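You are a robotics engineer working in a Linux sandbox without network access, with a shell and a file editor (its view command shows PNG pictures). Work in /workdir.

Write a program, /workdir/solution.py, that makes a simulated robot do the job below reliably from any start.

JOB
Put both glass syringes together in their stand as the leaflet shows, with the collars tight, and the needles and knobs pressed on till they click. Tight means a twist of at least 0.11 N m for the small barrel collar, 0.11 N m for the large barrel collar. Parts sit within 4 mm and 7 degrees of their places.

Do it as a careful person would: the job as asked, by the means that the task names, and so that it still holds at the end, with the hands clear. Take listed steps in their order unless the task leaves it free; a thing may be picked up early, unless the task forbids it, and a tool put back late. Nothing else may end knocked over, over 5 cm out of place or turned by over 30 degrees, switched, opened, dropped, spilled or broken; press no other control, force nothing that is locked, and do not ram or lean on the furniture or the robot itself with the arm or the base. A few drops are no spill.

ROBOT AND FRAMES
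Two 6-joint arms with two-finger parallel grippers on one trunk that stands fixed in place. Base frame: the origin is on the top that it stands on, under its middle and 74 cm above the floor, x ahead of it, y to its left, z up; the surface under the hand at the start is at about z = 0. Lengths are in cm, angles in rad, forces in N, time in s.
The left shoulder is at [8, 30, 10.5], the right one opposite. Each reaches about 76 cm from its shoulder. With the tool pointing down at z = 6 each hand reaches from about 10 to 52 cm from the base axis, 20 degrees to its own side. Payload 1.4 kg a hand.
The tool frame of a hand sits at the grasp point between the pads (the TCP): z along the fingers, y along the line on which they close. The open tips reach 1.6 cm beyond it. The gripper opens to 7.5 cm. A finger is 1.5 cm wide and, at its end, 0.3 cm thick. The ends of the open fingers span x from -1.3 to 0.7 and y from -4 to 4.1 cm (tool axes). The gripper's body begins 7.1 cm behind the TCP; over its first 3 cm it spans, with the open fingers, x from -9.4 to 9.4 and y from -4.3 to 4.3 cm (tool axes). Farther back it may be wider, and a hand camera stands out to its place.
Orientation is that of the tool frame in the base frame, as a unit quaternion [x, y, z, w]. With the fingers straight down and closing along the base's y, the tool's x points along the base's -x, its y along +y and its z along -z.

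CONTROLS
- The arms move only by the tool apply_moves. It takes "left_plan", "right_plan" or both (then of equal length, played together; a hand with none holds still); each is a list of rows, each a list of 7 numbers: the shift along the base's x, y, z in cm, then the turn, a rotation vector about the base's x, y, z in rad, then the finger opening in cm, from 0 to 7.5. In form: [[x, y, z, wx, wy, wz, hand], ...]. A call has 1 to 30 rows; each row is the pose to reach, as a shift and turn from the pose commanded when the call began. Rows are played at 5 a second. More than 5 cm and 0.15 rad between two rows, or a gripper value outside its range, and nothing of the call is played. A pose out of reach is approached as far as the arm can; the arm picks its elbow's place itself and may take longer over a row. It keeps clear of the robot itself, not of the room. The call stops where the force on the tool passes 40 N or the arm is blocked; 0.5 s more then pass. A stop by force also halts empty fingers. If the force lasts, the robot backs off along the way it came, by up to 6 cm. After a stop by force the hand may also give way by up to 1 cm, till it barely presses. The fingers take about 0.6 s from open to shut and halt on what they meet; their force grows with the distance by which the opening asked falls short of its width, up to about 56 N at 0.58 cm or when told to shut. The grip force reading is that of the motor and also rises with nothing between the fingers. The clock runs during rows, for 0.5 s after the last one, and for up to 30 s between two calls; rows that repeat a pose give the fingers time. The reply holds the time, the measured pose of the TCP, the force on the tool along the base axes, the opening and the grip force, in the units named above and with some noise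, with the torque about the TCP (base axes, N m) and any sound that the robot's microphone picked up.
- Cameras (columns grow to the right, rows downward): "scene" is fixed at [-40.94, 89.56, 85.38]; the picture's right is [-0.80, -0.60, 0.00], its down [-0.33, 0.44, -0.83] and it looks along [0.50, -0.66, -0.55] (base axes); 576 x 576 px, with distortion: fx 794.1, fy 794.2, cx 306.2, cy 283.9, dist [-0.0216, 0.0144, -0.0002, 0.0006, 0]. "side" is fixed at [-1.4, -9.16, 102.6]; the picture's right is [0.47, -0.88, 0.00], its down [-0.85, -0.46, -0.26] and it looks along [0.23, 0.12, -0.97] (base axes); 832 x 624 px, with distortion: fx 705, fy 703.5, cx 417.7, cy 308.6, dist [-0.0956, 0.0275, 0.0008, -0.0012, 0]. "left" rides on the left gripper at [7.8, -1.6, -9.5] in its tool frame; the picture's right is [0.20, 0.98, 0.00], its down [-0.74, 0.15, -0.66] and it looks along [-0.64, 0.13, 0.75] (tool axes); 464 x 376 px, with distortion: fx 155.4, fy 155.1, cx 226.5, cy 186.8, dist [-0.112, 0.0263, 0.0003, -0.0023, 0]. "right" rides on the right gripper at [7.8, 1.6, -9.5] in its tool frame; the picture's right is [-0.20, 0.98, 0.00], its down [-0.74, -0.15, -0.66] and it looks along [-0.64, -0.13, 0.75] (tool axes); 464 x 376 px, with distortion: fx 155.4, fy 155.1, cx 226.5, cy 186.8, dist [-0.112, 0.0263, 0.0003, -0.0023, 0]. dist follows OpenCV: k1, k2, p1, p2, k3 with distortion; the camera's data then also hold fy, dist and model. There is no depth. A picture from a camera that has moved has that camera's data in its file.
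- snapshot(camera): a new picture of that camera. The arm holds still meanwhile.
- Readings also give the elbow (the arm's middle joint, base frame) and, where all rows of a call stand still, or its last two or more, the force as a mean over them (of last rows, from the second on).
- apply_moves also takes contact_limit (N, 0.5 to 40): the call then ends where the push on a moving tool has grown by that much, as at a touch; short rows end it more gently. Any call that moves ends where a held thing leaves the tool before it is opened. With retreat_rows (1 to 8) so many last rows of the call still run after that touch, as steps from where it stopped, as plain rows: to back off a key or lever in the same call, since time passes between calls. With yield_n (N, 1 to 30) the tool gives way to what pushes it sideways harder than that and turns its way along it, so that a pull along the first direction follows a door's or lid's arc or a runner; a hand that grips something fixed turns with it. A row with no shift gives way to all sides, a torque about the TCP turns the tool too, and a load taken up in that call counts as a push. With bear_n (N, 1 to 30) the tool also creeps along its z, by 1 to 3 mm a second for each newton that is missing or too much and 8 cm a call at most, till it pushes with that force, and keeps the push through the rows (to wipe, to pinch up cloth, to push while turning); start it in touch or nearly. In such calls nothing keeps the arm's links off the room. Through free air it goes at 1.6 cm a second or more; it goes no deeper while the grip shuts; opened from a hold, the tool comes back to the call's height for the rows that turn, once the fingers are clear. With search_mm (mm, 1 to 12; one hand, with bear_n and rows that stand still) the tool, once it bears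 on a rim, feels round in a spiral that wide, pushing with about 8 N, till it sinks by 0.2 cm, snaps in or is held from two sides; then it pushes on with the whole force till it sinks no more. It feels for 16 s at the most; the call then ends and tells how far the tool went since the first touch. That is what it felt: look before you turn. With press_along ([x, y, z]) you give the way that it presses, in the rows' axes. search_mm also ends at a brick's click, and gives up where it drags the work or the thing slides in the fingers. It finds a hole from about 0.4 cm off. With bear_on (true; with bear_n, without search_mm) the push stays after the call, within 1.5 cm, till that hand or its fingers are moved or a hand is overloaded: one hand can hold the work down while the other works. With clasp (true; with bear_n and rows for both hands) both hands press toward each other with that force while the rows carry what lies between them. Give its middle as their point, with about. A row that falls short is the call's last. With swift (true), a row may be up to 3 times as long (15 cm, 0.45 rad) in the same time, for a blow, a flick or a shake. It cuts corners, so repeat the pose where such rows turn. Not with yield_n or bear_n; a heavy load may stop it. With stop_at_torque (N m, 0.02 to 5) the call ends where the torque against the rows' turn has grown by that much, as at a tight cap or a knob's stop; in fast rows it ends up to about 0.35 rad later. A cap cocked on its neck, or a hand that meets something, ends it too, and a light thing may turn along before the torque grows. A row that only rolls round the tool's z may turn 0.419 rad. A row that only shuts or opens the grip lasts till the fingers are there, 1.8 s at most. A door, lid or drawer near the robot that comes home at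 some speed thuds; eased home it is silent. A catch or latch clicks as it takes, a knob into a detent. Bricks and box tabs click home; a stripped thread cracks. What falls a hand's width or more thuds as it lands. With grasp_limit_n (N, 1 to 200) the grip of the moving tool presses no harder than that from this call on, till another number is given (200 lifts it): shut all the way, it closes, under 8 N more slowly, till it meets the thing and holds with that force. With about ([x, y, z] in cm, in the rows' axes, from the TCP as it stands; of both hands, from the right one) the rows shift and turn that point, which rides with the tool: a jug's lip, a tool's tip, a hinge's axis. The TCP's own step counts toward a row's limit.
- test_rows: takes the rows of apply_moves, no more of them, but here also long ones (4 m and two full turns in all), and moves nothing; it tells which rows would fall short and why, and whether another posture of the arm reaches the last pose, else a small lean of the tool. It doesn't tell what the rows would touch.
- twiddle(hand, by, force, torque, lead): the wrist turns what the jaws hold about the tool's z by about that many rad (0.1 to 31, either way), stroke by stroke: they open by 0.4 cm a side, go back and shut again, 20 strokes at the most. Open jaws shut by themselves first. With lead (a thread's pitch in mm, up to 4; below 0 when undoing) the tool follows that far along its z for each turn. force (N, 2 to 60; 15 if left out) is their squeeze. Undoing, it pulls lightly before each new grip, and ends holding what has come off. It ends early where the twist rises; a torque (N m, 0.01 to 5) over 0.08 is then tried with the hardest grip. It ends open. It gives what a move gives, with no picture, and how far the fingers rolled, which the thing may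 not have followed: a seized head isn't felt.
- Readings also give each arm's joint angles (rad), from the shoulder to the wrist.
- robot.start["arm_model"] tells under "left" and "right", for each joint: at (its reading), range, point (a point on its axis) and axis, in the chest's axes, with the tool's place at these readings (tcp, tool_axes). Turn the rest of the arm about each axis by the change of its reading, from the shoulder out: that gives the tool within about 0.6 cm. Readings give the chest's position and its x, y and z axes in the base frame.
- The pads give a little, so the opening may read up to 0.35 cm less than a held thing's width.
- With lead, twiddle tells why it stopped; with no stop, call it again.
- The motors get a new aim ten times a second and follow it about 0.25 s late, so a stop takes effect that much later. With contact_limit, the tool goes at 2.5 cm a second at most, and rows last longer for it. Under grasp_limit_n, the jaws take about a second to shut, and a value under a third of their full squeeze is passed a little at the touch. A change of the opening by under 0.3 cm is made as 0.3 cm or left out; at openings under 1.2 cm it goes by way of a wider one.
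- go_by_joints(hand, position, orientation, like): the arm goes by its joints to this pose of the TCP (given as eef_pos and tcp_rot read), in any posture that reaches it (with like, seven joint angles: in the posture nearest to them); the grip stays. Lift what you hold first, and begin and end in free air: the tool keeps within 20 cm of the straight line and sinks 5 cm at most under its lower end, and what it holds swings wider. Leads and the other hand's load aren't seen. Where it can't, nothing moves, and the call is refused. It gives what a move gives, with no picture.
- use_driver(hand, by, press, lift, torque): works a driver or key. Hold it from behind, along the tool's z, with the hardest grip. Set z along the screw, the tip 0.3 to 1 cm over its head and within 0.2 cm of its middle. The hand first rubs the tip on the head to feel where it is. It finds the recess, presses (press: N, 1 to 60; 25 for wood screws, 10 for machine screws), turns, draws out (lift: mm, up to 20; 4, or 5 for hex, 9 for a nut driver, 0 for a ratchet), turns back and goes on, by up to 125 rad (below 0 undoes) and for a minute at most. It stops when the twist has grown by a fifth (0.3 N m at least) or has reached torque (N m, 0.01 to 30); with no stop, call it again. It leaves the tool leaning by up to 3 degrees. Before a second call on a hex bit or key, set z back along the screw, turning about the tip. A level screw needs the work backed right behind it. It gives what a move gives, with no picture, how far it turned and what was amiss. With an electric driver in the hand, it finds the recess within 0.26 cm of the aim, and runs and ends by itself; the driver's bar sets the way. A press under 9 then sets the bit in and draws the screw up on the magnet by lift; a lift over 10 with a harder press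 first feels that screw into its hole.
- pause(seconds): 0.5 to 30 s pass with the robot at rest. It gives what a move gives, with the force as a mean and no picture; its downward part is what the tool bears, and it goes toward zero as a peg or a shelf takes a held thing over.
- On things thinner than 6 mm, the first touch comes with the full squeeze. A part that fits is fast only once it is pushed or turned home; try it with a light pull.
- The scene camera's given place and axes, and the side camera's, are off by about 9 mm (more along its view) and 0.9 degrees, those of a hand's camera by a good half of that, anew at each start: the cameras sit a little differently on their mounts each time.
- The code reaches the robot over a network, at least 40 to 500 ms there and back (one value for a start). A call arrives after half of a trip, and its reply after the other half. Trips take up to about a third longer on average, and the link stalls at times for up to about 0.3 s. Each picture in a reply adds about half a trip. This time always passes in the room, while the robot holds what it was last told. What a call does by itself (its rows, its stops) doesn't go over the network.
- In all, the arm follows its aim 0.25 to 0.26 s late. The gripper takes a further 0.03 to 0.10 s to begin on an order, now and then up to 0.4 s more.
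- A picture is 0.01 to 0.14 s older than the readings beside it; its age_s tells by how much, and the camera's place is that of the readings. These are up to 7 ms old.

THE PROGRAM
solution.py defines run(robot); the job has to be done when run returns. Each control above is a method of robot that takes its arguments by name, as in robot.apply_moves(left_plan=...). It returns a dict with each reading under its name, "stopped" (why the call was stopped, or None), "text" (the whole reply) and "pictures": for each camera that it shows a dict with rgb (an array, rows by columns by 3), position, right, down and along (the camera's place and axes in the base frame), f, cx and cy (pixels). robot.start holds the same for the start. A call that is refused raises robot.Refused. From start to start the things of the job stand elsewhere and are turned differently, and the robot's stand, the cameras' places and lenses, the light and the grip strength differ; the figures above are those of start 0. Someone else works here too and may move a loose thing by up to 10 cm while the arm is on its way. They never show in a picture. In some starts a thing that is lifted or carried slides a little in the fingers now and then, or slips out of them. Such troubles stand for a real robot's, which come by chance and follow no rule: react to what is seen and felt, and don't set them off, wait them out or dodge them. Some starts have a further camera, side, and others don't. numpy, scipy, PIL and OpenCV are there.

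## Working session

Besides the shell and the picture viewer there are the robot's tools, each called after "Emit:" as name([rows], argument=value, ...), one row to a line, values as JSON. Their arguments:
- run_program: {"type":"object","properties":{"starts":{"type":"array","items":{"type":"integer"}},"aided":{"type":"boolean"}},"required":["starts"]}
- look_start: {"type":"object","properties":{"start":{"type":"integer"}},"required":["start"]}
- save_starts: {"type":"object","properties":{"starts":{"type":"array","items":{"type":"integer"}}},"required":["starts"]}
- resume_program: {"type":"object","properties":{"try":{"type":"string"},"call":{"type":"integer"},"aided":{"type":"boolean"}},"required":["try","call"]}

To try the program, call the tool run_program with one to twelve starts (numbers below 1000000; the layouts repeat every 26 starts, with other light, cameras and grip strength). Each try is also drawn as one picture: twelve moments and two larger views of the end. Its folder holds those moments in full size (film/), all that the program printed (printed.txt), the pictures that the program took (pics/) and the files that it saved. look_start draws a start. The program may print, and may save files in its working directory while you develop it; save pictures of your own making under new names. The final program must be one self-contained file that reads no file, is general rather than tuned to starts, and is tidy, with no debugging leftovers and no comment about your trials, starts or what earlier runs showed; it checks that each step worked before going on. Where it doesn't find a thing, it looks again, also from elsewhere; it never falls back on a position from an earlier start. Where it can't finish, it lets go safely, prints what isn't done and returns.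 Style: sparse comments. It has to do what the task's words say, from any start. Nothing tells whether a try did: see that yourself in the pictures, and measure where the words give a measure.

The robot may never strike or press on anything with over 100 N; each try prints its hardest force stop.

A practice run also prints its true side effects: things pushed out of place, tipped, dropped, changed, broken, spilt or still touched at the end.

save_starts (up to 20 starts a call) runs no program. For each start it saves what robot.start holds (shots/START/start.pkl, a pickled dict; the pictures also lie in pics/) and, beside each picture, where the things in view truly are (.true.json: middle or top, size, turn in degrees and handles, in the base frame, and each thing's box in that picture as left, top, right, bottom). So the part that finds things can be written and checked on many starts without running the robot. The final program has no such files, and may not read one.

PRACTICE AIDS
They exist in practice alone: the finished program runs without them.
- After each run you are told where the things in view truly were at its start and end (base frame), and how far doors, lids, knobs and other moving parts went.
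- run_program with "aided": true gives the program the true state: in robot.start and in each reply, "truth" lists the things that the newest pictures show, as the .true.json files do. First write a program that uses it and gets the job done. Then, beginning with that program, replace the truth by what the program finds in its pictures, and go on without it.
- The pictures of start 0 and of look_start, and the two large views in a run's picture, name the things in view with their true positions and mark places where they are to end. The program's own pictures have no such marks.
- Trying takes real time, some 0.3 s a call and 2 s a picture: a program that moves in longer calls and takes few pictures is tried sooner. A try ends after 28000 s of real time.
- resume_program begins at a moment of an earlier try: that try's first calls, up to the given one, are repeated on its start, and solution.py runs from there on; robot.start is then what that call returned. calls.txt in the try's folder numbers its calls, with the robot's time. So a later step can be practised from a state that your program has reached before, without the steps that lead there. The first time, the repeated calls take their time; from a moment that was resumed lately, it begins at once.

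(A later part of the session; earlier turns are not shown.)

```bash
cd /workdir && cat src/a_kin.py src/b_space.py src/c_arm.py
```

```text
"""Assembles two glass syringes in their stand with two arms and their hand cameras (cm, rad, N)."""
import collections
import contextlib
import copy
import functools
import itertools
import math

import cv2
import numpy as np
from scipy.linalg import block_diag
from scipy.sparse.csgraph import dijkstra
from scipy.spatial.transform import Rotation

DEG = math.pi / 180
UP = np.array([0.0, 0.0, 1.0])
SIDE = {'left': 1, 'right': -1}
OTHER = {'left': 'right', 'right': 'left', 'small': 'large', 'large': 'small'}


class Trouble(Exception):
    """A step did not work; it may be tried again."""


class Blocked(Trouble):
    """A hand met something on its way."""


class NoRoom(Trouble):
    """No posture fits."""


class Dropped(Trouble):
    """The held part left the fingers."""


def note(*words):
    pass


def truly(collar):
    pass


# ---------------------------------------------------------------- geometry

def vec(*x):
    return np.array(x, float)


def norm(v):
    return np.linalg.norm(v, axis=-1)


def unit(v):
    return v / (norm(v)[..., None] + 1e-12)


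def wrap(a):
    return (a + math.pi) % (2 * math.pi) - math.pi


def exp_rot(w):
    return cv2.Rodrigues(np.asarray(w, float))[0]


def log_rot(R):
    return Rotation.from_matrix(R).as_rotvec()


def rot(axis, angle):
    """Rotation about a base axis; angle may be an array."""
    c, s = np.cos(angle), np.sin(angle)
    i, j = (axis + 1) % 3, (axis + 2) % 3
    R = np.zeros(np.shape(angle) + (3, 3))
    R[..., axis, axis] = 1
    R[..., i, i] = R[..., j, j] = c
    R[..., j, i], R[..., i, j] = s, -s
    return R


DOWN = np.diag([-1.0, 1.0, -1.0])


def aim(heading, tilt):
    """Tool axes with the fingers tilted from straight down toward a heading, closing level."""
    return rot(2, heading) @ rot(1, -np.asarray(tilt)) @ DOWN


# ---------------------------------------------------------------- arm kinematics

UPPER_ARM, FOREARM, WRIST_LINK, ELBOW_BEND = 26.403, 25.224, 7.398, 0.2402
TOOL = vec(4.4, 0, 16.631)
JOINT_LOW = {'left': vec(-3.019, -1.536, .035, -1.536, -1.536, -2.059),
             'right': vec(-2.583, -1.536, .035, -1.536, -1.536, -2.059)}
JOINT_HIGH = {'left': vec(2.583, 2.059, 3.054, 1.536, 1.536, 2.059),
              'right': vec(3.019, 2.059, 3.054, 1.536, 1.536, 2.059)}


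def pivot(hand):
    return vec(6, 30 * SIDE[hand], 10.5)


def bearing(hand, p):
    return np.arctan2(p[..., 1] - pivot(hand)[1], p[..., 0] - pivot(hand)[0])


def chain(hand, q):
    """Shoulder, elbow, forearm end, wrist centre, TCP, tool axes and wrist-link axes."""
    turn = rot(2, q[..., 0])
    shoulder = pivot(hand) + 2 * turn[..., 0]
    elbow = shoulder + UPPER_ARM * (turn @ rot(1, q[..., 1]))[..., 2]
    fore = elbow + FOREARM * (turn @ rot(1, q[..., 1] + q[..., 2] - ELBOW_BEND))[..., 2]
    link = turn @ rot(1, q[..., 1] + q[..., 2] + q[..., 3] - math.pi)
    wrist = fore - WRIST_LINK * link[..., 2]
    R = link @ rot(0, q[..., 4]) @ rot(2, q[..., 5]) @ DOWN
    return shoulder, elbow, fore, wrist, wrist + R @ TOOL, R, link


def forward(hand, q):
    return chain(hand, q)[4:6]


def inverse(hand, p, R):
    """Elbow-up joint angles, NaN where out of reach."""
    w = p - R @ TOOL - pivot(hand)
    turn = np.arctan2(w[..., 1], w[..., 0])
    M = rot(2, -turn) @ R @ DOWN
    pitch = np.arctan2(M[..., 0, 2], M[..., 2, 2])
    r = np.hypot(w[..., 0], w[..., 1]) - 2 + WRIST_LINK * np.sin(pitch)
    z = w[..., 2] + WRIST_LINK * np.cos(pitch)
    k = (r * r + z * z - UPPER_ARM ** 2 - FOREARM ** 2) / (2 * UPPER_ARM * FOREARM)
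    bend = np.arccos(np.where(abs(k) < 1, k, np.nan))
    lift = np.arctan2(r, z) - np.arctan2(FOREARM * np.sin(bend), UPPER_ARM + FOREARM * k)
    elbow = bend + ELBOW_BEND
    return np.stack([turn, lift, elbow, pitch + math.pi - lift - elbow,
                     np.arcsin(np.clip(-M[..., 1, 2], -1, 1)), np.arctan2(M[..., 1, 0], M[..., 1, 1])], -1)


# ---------------------------------------------------------------- the robot's body as spheres

def finger_spheres():
    profile = [(1.4, -.4, .4, .35), (.9, -.75, .6, .4), (.3, -1.15, .6, .5), (-.5, -1.65, .55, .7), (-1.5, -2.3, .45, 1.0),
               (-2.6, -3.1, .3, 1.4), (-3.8, -4.6, .2, 1.9), (-5.2, -8.3, .3, 2.3), (-6.6, -8.3, .6, 2.3)]
    return np.array([(x, t / 2, z, t / 2) for z, far, near, t in profile
                     for x in np.linspace(far, near, 2 + int((near - far) / max(.7, t)))])


FINGER = finger_spheres()
PALM = np.array([(x, y, -8.4, 1.3) for x in np.linspace(-8.1, 0, 5) for y in np.linspace(-3.6, 3.6, 4)]
                + [(-4.4, 0, z, 3.0) for z in (-11, -13.5, -16)])
CAMERA = np.array([(8.5, -1.75, -10.3, 1.9)] + [(x, -.135 * (x + 4.4), -11.3, .7) for x in (0, 2, 4, 6)])
TIPS = np.r_[FINGER[:, 2] > -2, FINGER[:, 2] > -2]
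N_HAND = 2 * len(FINGER) + len(PALM) + len(CAMERA)
N_ARM = 17


def body(hand, q, opening, load=np.zeros((0, 4))):
    """Spheres [x, y, z, r] of a load given in tool axes, the hand and the arm, in this order."""
    shoulder, elbow, fore, wrist, p, R, link = chain(hand, q)
    finger = FINGER + [0, opening / 2, 0, 0]
    local = np.vstack([load, finger, finger * [1, -1, 1, 1], PALM, CAMERA * [1, SIDE[hand], 1, 1]])
    root = elbow - 6 * (rot(2, q[..., 0]) @ rot(1, q[..., 1] + q[..., 2]))[..., 0]
    x = link[..., 0]
    arm = [(wrist + 5.5 * x, 3.3), (wrist + 7.5 * x, 3.3), (fore, 3.9), ((fore + wrist) / 2 + 3.5 * x, 2.6), (elbow, 4.8)]
    arm += [(root + (fore - root) * t, 4.4 if t < .2 else 3.2) for t in np.linspace(.1, .85, 6)]
    arm += [(shoulder + (elbow - shoulder) * t, 3.6) for t in np.linspace(.1, .85, 6)]
    centres = np.concatenate([local[:, :3] @ np.swapaxes(R, -1, -2) + p[..., None, :],
                              np.stack([c for c, _ in arm], -2)], -2)
    radii = np.broadcast_to(np.r_[local[:, 3], [r for _, r in arm]], centres.shape[:-1])
    return np.concatenate([centres, radii[..., None]], -1)


def segment_gap(S, a, b):
    d = (b - a)[..., None, :]
    v = S[..., :3] - a[..., None, :]
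    t = np.clip((v * d).sum(-1) / (d * d).sum(-1), 0, 1)
    return norm(v - t[..., None] * d) - S[..., 3]


def own_gap(hand, q):
    """Room before the robot would refuse the posture: it keeps the wide-open hand off its own body."""
    shoulder, elbow = chain(hand, q)[:2]
    S = body(hand, q, 7.5)
    H = S[..., :N_HAND, :]
    return np.minimum.reduce([
        segment_gap(H, shoulder, elbow).min(-1) - 3.3,
        (norm(H[..., :3] - shoulder[..., None, :]) - H[..., 3]).min(-1) - 4.5,
        (solid_gaps(H[..., :3], ROBOT_FEET).min(-1) - H[..., 3]).min(-1),
        segment_gap(S, vec(0, 0, 8), vec(-22, 0, 60)).min(-1) - 2.7])


def mutual_gap(S, T):
    """Least distance between each set of spheres in S and the one set T."""
    a, b = S.astype(np.float32), T.astype(np.float32)
    d = (a[..., :3] ** 2).sum(-1)[..., None] + (b[:, :3] ** 2).sum(-1) - 2 * a[..., :3] @ b[:, :3].T
    return ((np.sqrt(np.maximum(d, 0)) - b[:, 3]).min(-1) - a[..., 3]).min(-1)


# ---------------------------------------------------------------- upright solids

def box(x, y, z0, z1, hx, hy, yaw=0.0):
    return [x, y, z0, z1, hx, hy, 0.0, yaw]


def cylinder(x, y, z0, z1, r):
    return [x, y, z0, z1, 0.0, 0.0, r, 0.0]


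ROBOT_FEET = np.array([cylinder(0, 0, -1, 10, 4.4)] + [solid for y in (-30, 30) for solid in
                                                       (box(6.4, y, -1, 5, 3.6, 10.9), cylinder(6, y, -1, 11, 4))])


def placed(solids, pose):
    S = np.array(solids, float)
    S[:, :2] = S[:, :2] @ rot(2, pose[2])[:2, :2].T + pose[:2]
    S[:, 7] += pose[2]
    return S


def solid_gaps(P, solids):
    """Signed distances [..., solid] of points from the solids."""
    P, S = P.astype(np.float32), solids.astype(np.float32)
    dx, dy = P[..., :1] - S[:, 0], P[..., 1:2] - S[:, 1]
    c, s = np.cos(S[:, 7]), np.sin(S[:, 7])
    u, v = abs(dx * c + dy * s) - S[:, 4], abs(dy * c - dx * s) - S[:, 5]
    a = np.sqrt(np.maximum(u, 0) ** 2 + np.maximum(v, 0) ** 2) + np.minimum(np.maximum(u, v), 0) - S[:, 6]
    b = abs(P[..., 2:3] - (S[:, 2] + S[:, 3]) / 2) - (S[:, 3] - S[:, 2]) / 2
    return np.sqrt(np.maximum(a, 0) ** 2 + np.maximum(b, 0) ** 2) + np.minimum(np.maximum(a, b), 0)


# ---------------------------------------------------------------- what is believed, and the arms

class Belief:
    """Joint Gaussian over the arms' errors and the places of the things."""

    def __init__(self):
        self.x, self.P = np.zeros(0), np.zeros((0, 0))

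    def add(self, mean, spread):
        where = slice(len(self.x), len(self.x) + len(mean))
        self.x, self.P = np.r_[self.x, mean], np.pad(self.P, (0, len(mean)))
        self.reset(where, mean, spread)
        return where

    def reset(self, where, mean, spread):
        self.x[where] = mean
        self.P[where, :] = self.P[:, where] = 0
        self.loosen(where, spread)

    def loosen(self, where, spread):
        spread = np.asarray(spread, float)
        self.P[where, where] += np.diag(spread ** 2) if spread.ndim == 1 else spread @ spread.T

    def fade(self, where, keep, spread):
        self.x[where] *= keep
        self.P[where, :] *= keep
        self.P[:, where] *= keep
        self.loosen(where, spread * math.sqrt(1 - keep ** 2))

    def save(self):
        return self.x.copy(), self.P.copy()

    def restore(self, saved):
        self.x, self.P = saved[0].copy(), saved[1].copy()


# Joint offsets (6), foot shift (3) and tilt (2), flex per N m (4), first joint's play, camera shift (3) and turn (3).
ERROR_MEAN = np.r_[np.zeros(11), vec(.05, .05, .27, .65, -.11) * DEG, np.zeros(6)]
ERROR_SPREAD = np.r_[vec(.8, .7, .7, 2.5, 2, 2.5) * DEG, .9, .5, .5, vec(.4, 1.2, .02, .05, .08, .25, .03) * DEG,
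                     .7, .7, .7, vec(.5, .5, .5) * DEG]
JITTER = np.full(6, .06 * DEG)
JOINT_STIFFNESS = vec(80, 80, 80, 14, 12, 12)
NO_LOAD = np.zeros((0, 4))


def joint_lines(hand, q):
    """Axis and a point of each joint, [..., 6, 3]."""
    shoulder, elbow, fore, wrist, _, R, link = chain(hand, q)
    side = link[..., 1]
    return (np.stack([0 * side + UP, side, side, side, link[..., 0], -R[..., 2]], -2),
            np.stack([0 * side + pivot(hand), shoulder, elbow, fore, wrist, wrist], -2))


def joint_torques(hand, q, point, force):
    axes, origins = joint_lines(hand, q)
    return (np.cross(point[..., None, :] - origins, force) * axes).sum(-1) / 100


def weight_torques(hand, q):
    """Of joints 2 to 5."""
    shoulder, elbow, fore, wrist, _, R, _ = chain(hand, q)
    axes, origins = joint_lines(hand, q)
    masses = vec(1.2, 1.0, .45, 1.0) * .0981
    centres = np.stack([(shoulder + elbow) / 2, (elbow + fore) / 2, (fore + wrist) / 2, wrist + R @ vec(.3, 0, 6.2)], -2)
    beyond = np.triu(np.ones((4, 4))) * masses
    lever = beyond @ centres - beyond.sum(1)[:, None] * origins[..., 1:5, :]
    return (np.cross(lever, -UP) * axes[..., 1:5, :]).sum(-1)


class Arm:
    """Motor angles are what the robot reads; link angles are where the arm truly is."""

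    def __init__(self, hand, belief, start):
        self.hand, self.belief = hand, belief
        self.where, self.jitter = belief.add(ERROR_MEAN, ERROR_SPREAD), belief.add(np.zeros(6), JITTER)
        self.motors, self.play = None, 0.0
        self.opening, self.load, self.held, self.grip_width = 7.5, NO_LOAD, None, 0.0
        self.push, self.strain, self.shunned = np.zeros(6), np.zeros(4), []
        self.read(start)
        picture = start['pictures'][hand]
        p, R = forward(hand, self.motors)
        self.lens_place, self.lens_axes = (picture['position'] - p) @ R, R.T @ picture_axes(picture)

    def read(self, reply):
        j, s = reply[self.hand + '_joint angles'], SIDE[self.hand]
        rough = vec(-s * j[0], j[1], j[3], j[4], s * (j[5] - math.pi / 2), s * j[6])
        fine = inverse(self.hand, vec(*reply[self.hand + '_eef_pos']), forward(self.hand, rough)[1])
        q = fine if np.all(abs(fine - rough) < .02) else rough
        if self.motors is not None:
            self.play = self.play_at(q[0])
            self.belief.fade(self.jitter, math.exp(-math.sqrt(norm(q - self.motors))), JITTER)
        self.motors = q
        self.width = reply[self.hand + '_opening']
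        self.force = vec(*reply[self.hand + '_ft_force'])
        self.torque = vec(*reply[self.hand + '_wrist_torque'])

    def play_at(self, turn):
        return float(np.clip(self.play + (turn - self.motors[0]) / (.11 * DEG), -1, 1))

    @property
    def error(self):
        return self.belief.x[self.where]

    def footing(self):
        T, foot = exp_rot(np.r_[self.error[9:11], 0]), pivot(self.hand) * [1, 1, 0]
        return T, foot - T @ foot + self.error[6:9]

    def slack(self, links, play):
        """Link angles less motor angles."""
        d = np.zeros(np.shape(links)) + self.error[:6] + self.belief.x[self.jitter]
        d[..., 0] += self.error[15] * play
        d[..., 1:5] += self.error[11:15] * (weight_torques(self.hand, links) + self.strain)
        return d

    def to_links(self, motors, play):
        return motors + self.slack(motors + self.error[:6], play)

    def to_motors(self, links, play=0.0):
        return links - self.slack(links, play)

    @property
    def links(self):
        return self.to_links(self.motors, self.play)

    def pose(self, links=None):
        T, t = self.footing()
        p, R = forward(self.hand, self.links if links is None else links)
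        return p @ T.T + t, T @ R

    def reach(self, p, R):
        T, t = self.footing()
        return inverse(self.hand, (p - t) @ T, T.T @ R)

    def aimed(self, p, R):
        """The pose that would be read with the TCP truly at p, R."""
        links = self.reach(p, R)
        if self.leeway(links) < -.03:
            raise Trouble('a pose is out of the %s hand\'s reach' % self.hand)
        return forward(self.hand, self.to_motors(links, self.play_at(self.to_motors(links)[0])))

    def give(self, links, point, force):
        """How far the joints must be asked beyond where they are to press down on the point."""
        return joint_torques(self.hand, links, point, -force * UP) / JOINT_STIFFNESS

    def dislike(self, links):
        """Cost of a posture: a wrist turned far, a joint near its end, or one like a posture that failed."""
        cost = .35 * abs(links[..., 4]) + .25 * abs(links[..., 5]) + 6 * np.maximum(.2 - self.leeway(links), 0)
        for failed in self.shunned:
            cost = cost + 2 * np.exp(-(norm(links - failed) / .4) ** 2)
        return np.nan_to_num(cost, nan=99)

    def leeway(self, links):
        """Angle left to the nearest joint limit."""
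        q = self.to_motors(links)
        return np.nan_to_num(np.minimum(q - JOINT_LOW[self.hand], JOINT_HIGH[self.hand] - q).min(-1), nan=-9)

    def spheres(self, links=None, opening=None, load=None):
        S = body(self.hand, self.links if links is None else links, self.opening if opening is None else opening,
                 self.load if load is None else load)
        T, t = self.footing()
        S[..., :3] = S[..., :3] @ T.T + t
        return S

    def motors_of(self, picture):
        R = picture_axes(picture) @ self.lens_axes.T
        q = inverse(self.hand, picture['position'] - R @ self.lens_place, R)
        return q if np.all(abs(q - self.motors) < .05) else self.motors

    def lens(self, links):
        """True place and axes of the hand's camera."""
        p, R = self.pose(links)
        return p + R @ (self.lens_place + self.error[16:19]), R @ exp_rot(self.error[19:22]) @ self.lens_axes

    def frame(self):
        return self.pose()

    def jacobian(self, point, links=None, play=None, lens=False):
        """Shift of a point riding on the tool or on its camera, and its turn, for each term of the belief."""
        links, play = (self.links, self.play) if links is None else (links, play)
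        axes, origins = joint_lines(self.hand, links)
        full = np.zeros((6, len(self.belief.x)))
        J = full[:, self.where]
        J[:, :6] = full[:, self.jitter] = np.c_[np.cross(axes, point - origins), axes].T
        J[:3, 6:9] = np.eye(3)
        J[:3, 9:11], J[3:5, 9:11] = np.cross(np.eye(3)[:2], point - pivot(self.hand) * [1, 1, 0]).T, np.eye(2)
        J[:, 11:15] = J[:, 1:5] * weight_torques(self.hand, links)
        J[:, 15] = J[:, 0] * play
        if lens:
            J[:, 16:] = about(np.kron(np.eye(2), self.pose(links)[1]), point - self.lens(links)[0])
        return full


def about(J, lever):
    """The same shifts and turns, told of a point that lies lever away."""
    return np.vstack([J[:3] + np.cross(J[3:].T, lever).T, J[3:]])


def picture_axes(picture):
    u, _, v = np.linalg.svd(np.array([picture['right'], picture['down'], picture['along']], float).T)
    return u @ v


# ---------------------------------------------------------------- free space and paths

JOINT_COST = vec(36, 34, 30, 24, 20, 14)


class Space:
    """Room for one arm among named solids. Fingertips and load may touch the soft ones."""

    def __init__(self, arm, solids, other=None, soft=()):
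        self.arm, self.other, self.soft = arm, other, soft
        self.solids = np.vstack(list(solids.values()))
        self.is_soft = np.concatenate([[name in soft] * len(s) for name, s in solids.items()]).astype(bool)

    def gap(self, links, opening=None, load=None, leeway=.03):
        arm = self.arm
        load = arm.load if load is None else load
        out = np.full(links.shape[:-1], -9.0)
        ok = arm.leeway(links) > leeway
        if not ok.any():
            return out
        S = arm.spheres(links[ok], opening, load)
        tips = np.r_[np.ones(len(load), bool), TIPS, np.zeros(N_HAND + N_ARM - len(TIPS), bool)]
        G = solid_gaps(S[..., :3], self.solids)
        G[:, tips[:, None] & self.is_soft] = 99
        gap = np.minimum((G.min(-1) - S[..., 3]).min(-1), 2 * own_gap(arm.hand, arm.to_motors(links[ok])) - 1.4)
        if self.other is not None:
            gap = np.minimum(gap, mutual_gap(S, self.other) - 1)
        out[ok] = gap
        return out

    def route(self, start, goal, vias, room):
        """Shortest chain of straight joint moves, or None. Less room is accepted near tight ends."""
        ends = np.array([start, goal])
        tight, tips = self.gap(ends, leeway=-.2), self.arm.pose(ends)[0]

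        def clear(a, b):
            links = a + np.linspace(0, 1, 2 + int(abs((b - a) * JOINT_COST).max() / 1.2))[:, None] * (b - a)
            away = norm(self.arm.pose(links)[0][:, None] - tips)
            need = np.minimum((tight + .2 * np.maximum(away - 1.5, 0)).min(-1) - .3, room)
            return np.all(self.gap(links, leeway=min(.02, self.arm.leeway(start) - .01)) > need)

        if clear(start, goal):
            return [start, goal]
        nodes = np.vstack([ends, vias[self.gap(vias) > np.minimum(room, tight.min() + .5)]])
        cost = norm((nodes[:, None] - nodes) * JOINT_COST) + 4
        cost[0, 1] = cost[1, 0] = 0
        checked = set()
        for _ in range(400):
            before = dijkstra(cost, indices=1, return_predecessors=True)[1]
            if before[0] < 0:
                break
            way = [0]
            while way[-1] != 1:
                way.append(before[way[-1]])
            for a, b in zip(way, way[1:]):
                if (a, b) not in checked and not clear(nodes[a], nodes[b]):
                    cost[a, b] = cost[b, a] = 0
                    break
                checked.add((a, b))
            else:
                return [nodes[i] for i in way]
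        return None
```

```bash
cd /workdir && cat src/d_things.py src/e_view.py
```

```text
# ---------------------------------------------------------------- the things of the job

SIZES = ('small', 'large')
SLOT = {'small': -5.0, 'large': 5.0}
BARREL_RADIUS = {'small': 1.0, 'large': 1.2}
BARREL_LENGTH = {'small': 7.4, 'large': 8.6}
PLUNGER_LENGTH = {'small': 9.2, 'large': 10.4}
SLEEVE_TOP, BRIDGE_TOP, BARREL_SEAT, PLUNGER_SEAT, NOZZLE = 11.8, 9.6, 8.6, 1.3, 1.0
NEEDLE_LENGTH, NEEDLE_OUT, KNOB_HEIGHT, KNOB_DEPTH = 6.3, 5.7, 1.6, .9
COLLAR_HEIGHT, COLLAR_REST, COLLAR_HOME = 1.3, .45, .75


def rod(z0, z1, r):
    return cylinder(0, 0, z0, z1, r)


def ring(x, z, r):
    return cylinder(x, 0, z, z, r)


def shapes():
    """Opaque solids of each thing, and those that only show as edges."""
    R, H = BARREL_RADIUS, BARREL_LENGTH
    out = {
        'leaflet': ([box(0, z * .29, z, z + 4, 21, 9.65 - z * .29) for z in range(0, 26, 4)], []),
        'stand': ([box(0, 0, 0, 1.3, 11, 5), box(0, 0, 9, BRIDGE_TOP, 10.5, 2.23)]
                  + [cylinder(x, 0, 1.3, 9, .56) for x in (-9.2, 9.2)] + [cylinder(SLOT[s], 0, BRIDGE_TOP, SLEEVE_TOP, 1.9) for s in SIZES],
                  [ring(SLOT[s], SLEEVE_TOP, R[s] + .03) for s in SIZES]),
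        'barrel block': ([box(0, 0, 0, 3.4, 8, 2.5)], [ring(SLOT[s], 3.4, R[s] + .1) for s in SIZES]),
        'plunger block': ([box(0, 0, 0, 1.6, 8, 2.5)], [ring(SLOT[s], 1.6, R[s] - .15) for s in SIZES]),
        'needle block': ([box(0, 0, 0, 4.4, 6, 2.5)], [])}
    for s in SIZES:
        out[s + ' barrel'] = ([rod(H[s] - 1.3, H[s], R[s]), rod(0, NOZZLE, .22)],
                              [rod(NOZZLE, H[s] - 1.3, R[s]), ring(0, H[s], R[s] - .2)])
        out[s + ' plunger'] = ([rod(0, 1.2, R[s] - .25), rod(1.2, PLUNGER_LENGTH[s], .25)], [])
        out[s + ' needle'] = ([rod(5.5, NEEDLE_LENGTH, .4)], [rod(0, 5.5, .3), ring(0, NEEDLE_LENGTH, .2)])
        out[s + ' collar'] = ([rod(0, COLLAR_HEIGHT, R[s] + .4)], [ring(0, COLLAR_HEIGHT, .35)])
        out[s + ' knob'] = ([rod(.7, KNOB_HEIGHT, 1.2), rod(0, .7, .5)], [])
    return out


BOX_EDGES = np.array([(a, b) for a, b in itertools.combinations(itertools.product((-1, 1), repeat=3), 2)
                      if np.sum(np.not_equal(a, b)) == 1], float)


def outline(solids, eye, step):
    """Points and tangents along the edges and silhouettes of solids that lie square to their frame."""
    P, T = [], []

    def line(a, b):
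        n = int(norm(b - a) / step + .3)
        P.append(a + (np.arange(n)[:, None] + 1) / (n + 1) * (b - a))
        T.append(np.tile(unit(b - a), (n, 1)))

    for x, y, z0, z1, hx, hy, r, _ in solids:
        if r == 0:
            for a, b in BOX_EDGES * [hx, hy, (z1 - z0) / 2] + [x, y, (z0 + z1) / 2]:
                line(a, b)
            continue
        d = eye[:2] - [x, y]
        toward, half = math.atan2(d[1], d[0]), math.acos(min(1, r / norm(d)))
        for a in (toward - half, toward + half):
            foot = vec(x + r * math.cos(a), y + r * math.sin(a), 0)
            line(foot + z0 * UP, foot + z1 * UP)
        axes = rot(2, np.linspace(0, 2 * math.pi, max(6, int(7 * r / step)), endpoint=False) + toward)
        for z in {z0, z1}:
            P.append(r * axes[..., 0] + [x, y, z])
            T.append(axes[..., 1])
    return np.vstack(P), np.vstack(T)


def hidden(P, eye, solids, skin=.04):
    """Whether solids that lie square to their frame stand between the points and the eye."""
    d = np.where(abs(eye - P) < 1e-9, 1e-9, eye - P)
    out = np.zeros(len(P), bool)
    for x, y, z0, z1, hx, hy, r, _ in solids:
        o, half = P - [x, y, (z0 + z1) / 2], vec(hx + r, hy + r, (z1 - z0) / 2) - skin
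        a, b = (-half - o) / d, (half - o) / d
        enter, leave = np.maximum(np.minimum(a, b).max(1), 0), np.minimum(np.maximum(a, b).min(1), 1)
        if r:
            dd, od = (d[:, :2] ** 2).sum(1), (o * d)[:, :2].sum(1)
            root = np.sqrt(np.maximum(od * od - dd * ((o[:, :2] ** 2).sum(1) - (r - skin) ** 2), 0))
            enter, leave = np.maximum(enter, (-od - root) / dd), np.minimum(leave, (-od + root) / dd)
        out |= leave > enter
    return out


def spread_of(side, up, lean, yaw=0.0):
    return vec(side, side, up, lean * DEG, lean * DEG, yaw * DEG)


class Thing:
    """A body whose pose is believed in the frame of its parent: the table (None), a thing or an arm."""

    def __init__(self, name, opaque, clear, belief):
        self.name, self.kind, self.size = name, name.split()[-1], name.split()[0]
        self.opaque, self.solids = np.array(opaque, float), np.array(opaque + clear, float)
        self.height, self.oblong = self.solids[:, 3].max(), self.opaque[0, 6] == 0
        self.belief, self.where = belief, belief.add(np.zeros(6), np.zeros(6))
        self.parent, self.turn, self.found, self.ever_found = None, np.eye(3), False, False
        self.home, self.home_x, self.home_z = None, 0.0, 0.0
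        self.screwed, self.fast = 0.0, False

    def base(self):
        return self.parent.frame() if self.parent else (np.zeros(3), np.eye(3))

    def frame(self):
        (p, R), x = self.base(), self.belief.x[self.where]
        return p + R @ x[:3], R @ exp_rot(x[3:]) @ self.turn

    def point(self, z, x=0.0):
        p, R = self.frame()
        return p + R @ vec(x, 0, z)

    @property
    def yaw(self):
        R = self.frame()[1]
        return math.atan2(R[1, 0], R[0, 0])

    @property
    def root(self):
        """The thing on the table, or the arm, that carries it."""
        return self.parent.root if isinstance(self.parent, Thing) else self.parent or self

    @property
    def known(self):
        return self.found and (not isinstance(self.parent, Thing) or self.parent.known)

    def jacobian(self, point):
        J = self.parent.jacobian(point) if self.parent else np.zeros((6, len(self.belief.x)))
        J[:, self.where] += about(np.kron(np.eye(2), self.base()[1]), point - self.frame()[0])
        return J

    def put(self, parent, p, R, spread, pivot_z=0.0):
        """Believes it at the world pose p, R, carried by parent."""
        self.parent, self.found = parent, True
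        origin, axes = self.base()
        self.turn = axes.T @ R
        self.belief.reset(self.where, np.r_[(p - origin) @ axes, 0, 0, 0], np.zeros(6))
        self.loosen(spread, pivot_z)

    def seat(self, parent, z, x, spread, pivot_z=0.0):
        self.put(parent, parent.point(z, x), parent.frame()[1], spread, pivot_z)

    def swap(self, twin):
        self.where, twin.where = twin.where, self.where

    def shift(self, up):
        self.belief.x[self.where][:3] += up * self.turn[:, 2]

    def loosen(self, spread, pivot_z=0.0):
        """Adds doubt, told in its own axes about the point pivot_z up its axis."""
        self.belief.loosen(self.where, np.kron(np.eye(2), self.turn) @ about(np.diag(spread), -pivot_z * UP))

    def wander(self, far):
        self.loosen(spread_of(far, 0, 0, 5 * far * self.oblong))

    def upright(self):
        """Its solids in the world, with any lean left out."""
        S = self.solids[self.solids[:, 3] > self.solids[:, 2]]
        return placed(S + self.point(0)[2] * vec(0, 0, 1, 1, 0, 0, 0, 0), np.r_[self.point(self.height / 2)[:2], self.yaw])

    def spheres(self):
        """Of a round part, in the world."""
        return np.array([(*self.point(z), r) for _, _, z0, z1, _, _, r, _ in self.solids if z1 > z0
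                         for z in np.linspace(z0 + min(r, (z1 - z0) / 2), z1 - min(r, (z1 - z0) / 2), 1 + int((z1 - z0) / 1.1))])


class Spot:
    """A place on the table."""

    def __init__(self, foot):
        self.foot = foot

    def point(self, z, x=0.0):
        return self.foot + z * UP


class Scene:
    def __init__(self, belief, wall):
        self.belief, self.wall, self.back, self.left = belief, wall, 66.0, 60.0
        self.things = {name: Thing(name, *shape, belief) for name, shape in shapes().items()}

    def __getitem__(self, name):
        return self.things[name]

    def known(self):
        return [thing for thing in self.things.values() if thing.known]

    def family(self, thing):
        """The thing and all that it carries."""
        return [thing] + [t for child in self.things.values() if child.parent is thing for t in self.family(child)]

    def overhang(self, part):
        """How far what the part carries hangs under its foot."""
        return part.point(0)[2] - min(t.point(0)[2] for t in self.family(part))

    def solids(self, without=()):
        out = {'table': [box(30, 0, -20, 0, 200, 200)],
               'walls': [box(0, self.wall - 50, 0, 200, 200, 50), box(self.back + 50, 0, 0, 200, 50, 200)]}
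        if not self['leaflet'].found:
            out['unseen leaflet'] = [box(103, 0, 0, 200, 50, 200), box(95, 0, 0, 16, 50, 200)]
        if not all(self[name].ever_found for name in ('stand', 'barrel block', 'plunger block')):
            out['unseen things'] = [box(43, 0, 0, 12, 23, 80), box(12, 0, 0, 12, 12, 19)]
        for thing in self.things.values():
            if thing.ever_found and not thing.found:
                top = max(t.point(t.height)[2] for t in self.family(thing))
                out['strayed ' + thing.name] = thing.upright()[:1] * [1, 1, 0, 0, 1, 1, 1, 1] + [0, 0, 0, top, 0, 0, 8, 0]
        out.update({t.name: t.upright() for t in self.known() if isinstance(t.root, Thing)})
        return {name: np.array(solids, float) for name, solids in out.items() if name not in without}

    def hides(self, P, eye):
        out = np.zeros(len(P), bool)
        for thing in self.known():
            p, R = thing.frame()
            if thing.kind != 'leaflet':
                out |= hidden((P - p) @ R, (eye - p) @ R, thing.opaque)
        return out

    def edges(self, view, things):
        """For each thing, its edge points and tangents in the world that the view should show."""
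        found = []
        for thing in things:
            p, R = thing.frame()
            P, T = outline(thing.solids, (view.eye - p) @ R, .02 * norm(view.eye - thing.point(thing.height / 2)))
            P, T = P @ R.T + p, T @ R.T
            keep = view.sees(P)[0] & (norm(np.cross(T, unit(P - view.eye))) > .25)
            found.append((P[keep], T[keep]))
        P = np.vstack([P for P, _ in found])
        parts = np.split(~self.hides(P, view.eye), np.cumsum([len(P) for P, _ in found])[:-1])
        return [(P[keep], T[keep]) for (P, T), keep in zip(found, parts)]

    def fit(self, view, things):
        origins = [thing.point(thing.height / 2) for thing in things]

        def sample():
            view.place()
            parts = [view.edges(P, T, origin) for (P, T), origin in zip(self.edges(view, things), origins)]
            uv, normals = (np.vstack([part[k] for part in parts]) for k in (0, 1))
            return block_diag(*[part[2] for part in parts]), lambda reach: view.peaks(uv, normals, reach)

        view.place()
        K = np.vstack([thing.jacobian(origin) - view.jacobian(origin) for thing, origin in zip(things, origins)])
        noise = np.concatenate([np.repeat([.0015 * norm(origin - view.eye), .001], 3) for origin in origins])
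        surprise = fit_edges(self.belief, K, noise, sample)
        view.place()
        return surprise

    def support(self, view, things, lengthwise=True):
        """For each thing, how surely the picture shows each of its edge points, with or without those along it."""
        out = []
        view.place()
        for thing, (P, T) in zip(things, self.edges(view, things)):
            if not lengthwise and thing.oblong:
                P, T = (a[abs(T @ thing.frame()[1][:, 0]) < .999] for a in (P, T))
            uv, normals, _ = view.edges(P, T, view.eye)
            out.append(assign(*view.peaks(uv, normals, 3), np.zeros(len(P)), .7)[1] if len(P) else np.zeros(0))
        return out


# ---------------------------------------------------------------- pictures

FINGER_HULL = np.array([(.9, 0, 1.6), (-.6, 0, 1.6), (.9, .35, 1.6), (-5, 0, -3.7), (1, 2.4, -4.6), (-9.4, 0, -5.5),
                        (1, 2.4, -7), (1, 0, -7)])
PALM_HULL = np.array(list(itertools.product((-9, 1), (-4.6, 4.6), (-6.3, -8.8))))
WRIST_HULL = np.array(list(itertools.product((-4.4, -1.4), (-3, 3), (-8, -15))))
TABLE_CELLS = np.array(list(itertools.product(np.arange(2, 60, 2.5), np.arange(-60, 56, 2.5), [0])))
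TRUNK = np.array([(6, y, z, 4) for y in (-30, 30) for z in (3, 7, 11)] + [(0, 0, 3, 5)]
                 + [(-.42 * h, 0, 8 + h, 3) for h in np.arange(0, 40, 1.5)])


class View:
    """A hand camera's picture with the arm's state when it was taken."""

    def __init__(self, picture, arm, other):
        self.arm, self.motors, self.play, self.width = arm, arm.motors_of(picture), arm.play, arm.width
        self.other = other, other.motors, other.width
        self.rgb = np.ascontiguousarray(picture['rgb'][..., :3])
        self.size = vec(*self.rgb.shape[1::-1])
        self.focal = vec(picture['f'], picture.get('fy', picture['f']))
        self.centre = vec(picture['cx'], picture['cy'])
        self.bend = vec(*picture.get('dist', np.zeros(5)))
        self.smooth = cv2.GaussianBlur(self.rgb.astype(np.float32), (0, 0), .6)
        self.place()
        self.mask_robot()

    def place(self):
        self.links = self.arm.to_links(self.motors, self.play)
        self.eye, self.axes = self.arm.lens(self.links)

    def jacobian(self, point):
        return self.arm.jacobian(point, self.links, self.play, lens=True)

    def pixels(self, X):
        z = np.maximum(X[..., 2], 1e-3)
        x, y = X[..., 0] / z, X[..., 1] / z
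        r = np.minimum(x * x + y * y, 9)
        k1, k2, p1, p2, k3 = self.bend
        g = 1 + r * (k1 + r * (k2 + r * k3))
        return np.stack([x * g + 2 * p1 * x * y + p2 * (r + 2 * x * x),
                         y * g + p1 * (r + 2 * y * y) + 2 * p2 * x * y], -1) * self.focal + self.centre

    def project(self, P):
        return self.pixels((P - self.eye) @ self.axes)

    def bearings(self, uv):
        """Unit rays in the camera's own axes."""
        X = np.c_[(uv - self.centre) / self.focal, np.ones(len(uv))]
        for _ in range(25):
            X[:, :2] += .7 * (uv - self.pixels(X)) / self.focal
        return unit(X)

    def mask_robot(self):
        """Draws how far each pixel is free of the robot."""
        other, motors, width = self.other
        S = np.vstack([other.spheres(other.to_links(motors, 0), width, NO_LOAD), self.arm.spheres(self.links)[-13:], TRUNK])
        ray, far = unit(S[:, :3] - self.eye), norm(S[:, :3] - self.eye)
        u = unit(np.cross(ray, self.axes[:, 0]))
        a = np.linspace(0, 2 * math.pi, 12)[:, None, None]
        wide = np.tan(np.arcsin(np.minimum((S[:, 3] + .4) / far, .9)))[:, None]
        rims = self.pixels((ray + wide * (np.cos(a) * u + np.sin(a) * np.cross(ray, u))) @ self.axes)
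        self.depth = np.full(self.rgb.shape[:2], 1e3, np.float32)
        for i in np.argsort(-far):
            if ray[i] @ self.axes[:, 2] > .25:
                cv2.fillConvexPoly(self.depth, cv2.convexHull(rims[:, i].clip(-900, 1400).astype(np.int32)), far[i] - S[i, 3])
        p, R = self.arm.pose(self.links)
        cover = np.zeros(self.rgb.shape[:2], np.uint8)
        finger = FINGER_HULL + [0, self.width / 2, 0]
        for corners in (finger, finger * [1, -1, 1], PALM_HULL, WRIST_HULL):
            cv2.fillConvexPoly(cover, cv2.convexHull(self.project(corners @ R.T + p).round().astype(np.int32)), 1)
        self.depth[cv2.dilate(cover, np.ones((7, 7))) > 0] = 0

    def sees(self, P, border=4):
        """Whether the points lie in the free part of the picture, and their pixels."""
        X = (P - self.eye) @ self.axes
        uv, far = self.pixels(X), norm(X)
        inside = (X[..., 2] > .42 * far) & np.all((uv > border) & (uv < self.size - 1 - border), -1)
        return inside & (self.at(self.depth, uv) > far), uv

    def at(self, image, uv):
        i = np.clip(uv + .5, 0, self.size - 1).astype(int)
        return image[i[..., 1], i[..., 0]]

    def peaks(self, uv, normals, reach, rising=False, keep=4):
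        """Offsets and strengths of the clearest edges across each point; rising ones lead from dark to bright."""
        offsets = np.arange(-reach - 1, reach + 1.01, .5)
        line = uv[:, None] + offsets[:, None] * normals[:, None]
        maps = [(line + k * normals[:, None, ::-1] * [-1, 1]).astype(np.float32) for k in (-1, 0, 1)]
        S = sum(cv2.remap(self.smooth, m, None, cv2.INTER_CUBIC, borderMode=cv2.BORDER_REPLICATE) for m in maps) / 3
        G = S[:, 2:] - S[:, :-2]
        G = np.where(S[:, :-2].max(2) < 130, G.max(2) - 6, 0) if rising else np.sqrt((G * G).mean(2) + 2 * G.var(2))
        a, b, c = G[:, :-2], G[:, 1:-1], G[:, 2:]
        places = offsets[2:-2] + .25 * (a - c) / np.minimum(a - 2 * b + c, -1e-6)
        strength = np.where((b > a) & (b >= c) & (b > 3), np.minimum(b / 25, 1), 0)
        best = np.argsort(-strength * b, 1)[:, :keep]
        return np.take_along_axis(places, best, 1), np.take_along_axis(strength, best, 1)

    def edges(self, P, T, origin):
        """Pixels and normals of edge points, and how far a shift or turn about origin moves them across."""
        uv = self.project(P)
        normals = unit(self.project(P + .02 * T) - uv)[:, ::-1] * [-1, 1]
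        g = ((self.project(P[:, None] + 1e-3 * np.eye(3)) - uv[:, None]) * normals[:, None]).sum(-1) * 1e3
        return uv, normals, np.c_[g, np.cross(P - origin, g)]

    def features(self):
        grey = cv2.cvtColor(self.rgb, cv2.COLOR_RGB2GRAY)
        grey = np.clip(grey * (200.0 / max(np.percentile(grey, 90), 1)), 0, 255).astype(np.uint8)
        free = cv2.erode((self.depth > 500).astype(np.uint8), np.ones((15, 15)))
        points, looks = cv2.SIFT_create(contrastThreshold=.02).detectAndCompute(grey, free)
        if len(points) < 2:
            return np.zeros((2, 3)), np.zeros((2, 128))
        return self.bearings(np.array([p.pt for p in points])), np.sqrt(looks / looks.sum(1, keepdims=True))

    def colours(self):
        """Per pixel: how surely it is not the blue table, how dark it is beside the table, and one."""
        rgb = self.smooth + 8
        tint, light = np.log(rgb[..., 2] / rgb[..., 0]), np.log(rgb[..., 0] + rgb[..., 1])
        seen, uv = self.sees(TABLE_CELLS)
        samples = self.at(tint, uv[seen])
        blue = np.median(samples[samples > .35]) if (samples > .35).sum() > 10 else .7
        table = np.clip((tint - .42 * blue) / (.2 * blue), 0, 1) * (rgb[..., 1] > rgb[..., 0] * 1.08) * (self.depth > 500)
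        table = table.astype(np.float32)
        usual = (light * table).sum() / (table.sum() + 1)
        near = (cv2.GaussianBlur(light * table, (0, 0), 20) + .01 * usual) / (cv2.GaussianBlur(table, (0, 0), 20) + .01)
        return np.dstack([1 - table, np.clip(-2 * (light - near) - .3, 0, 1), np.ones_like(table)])
```

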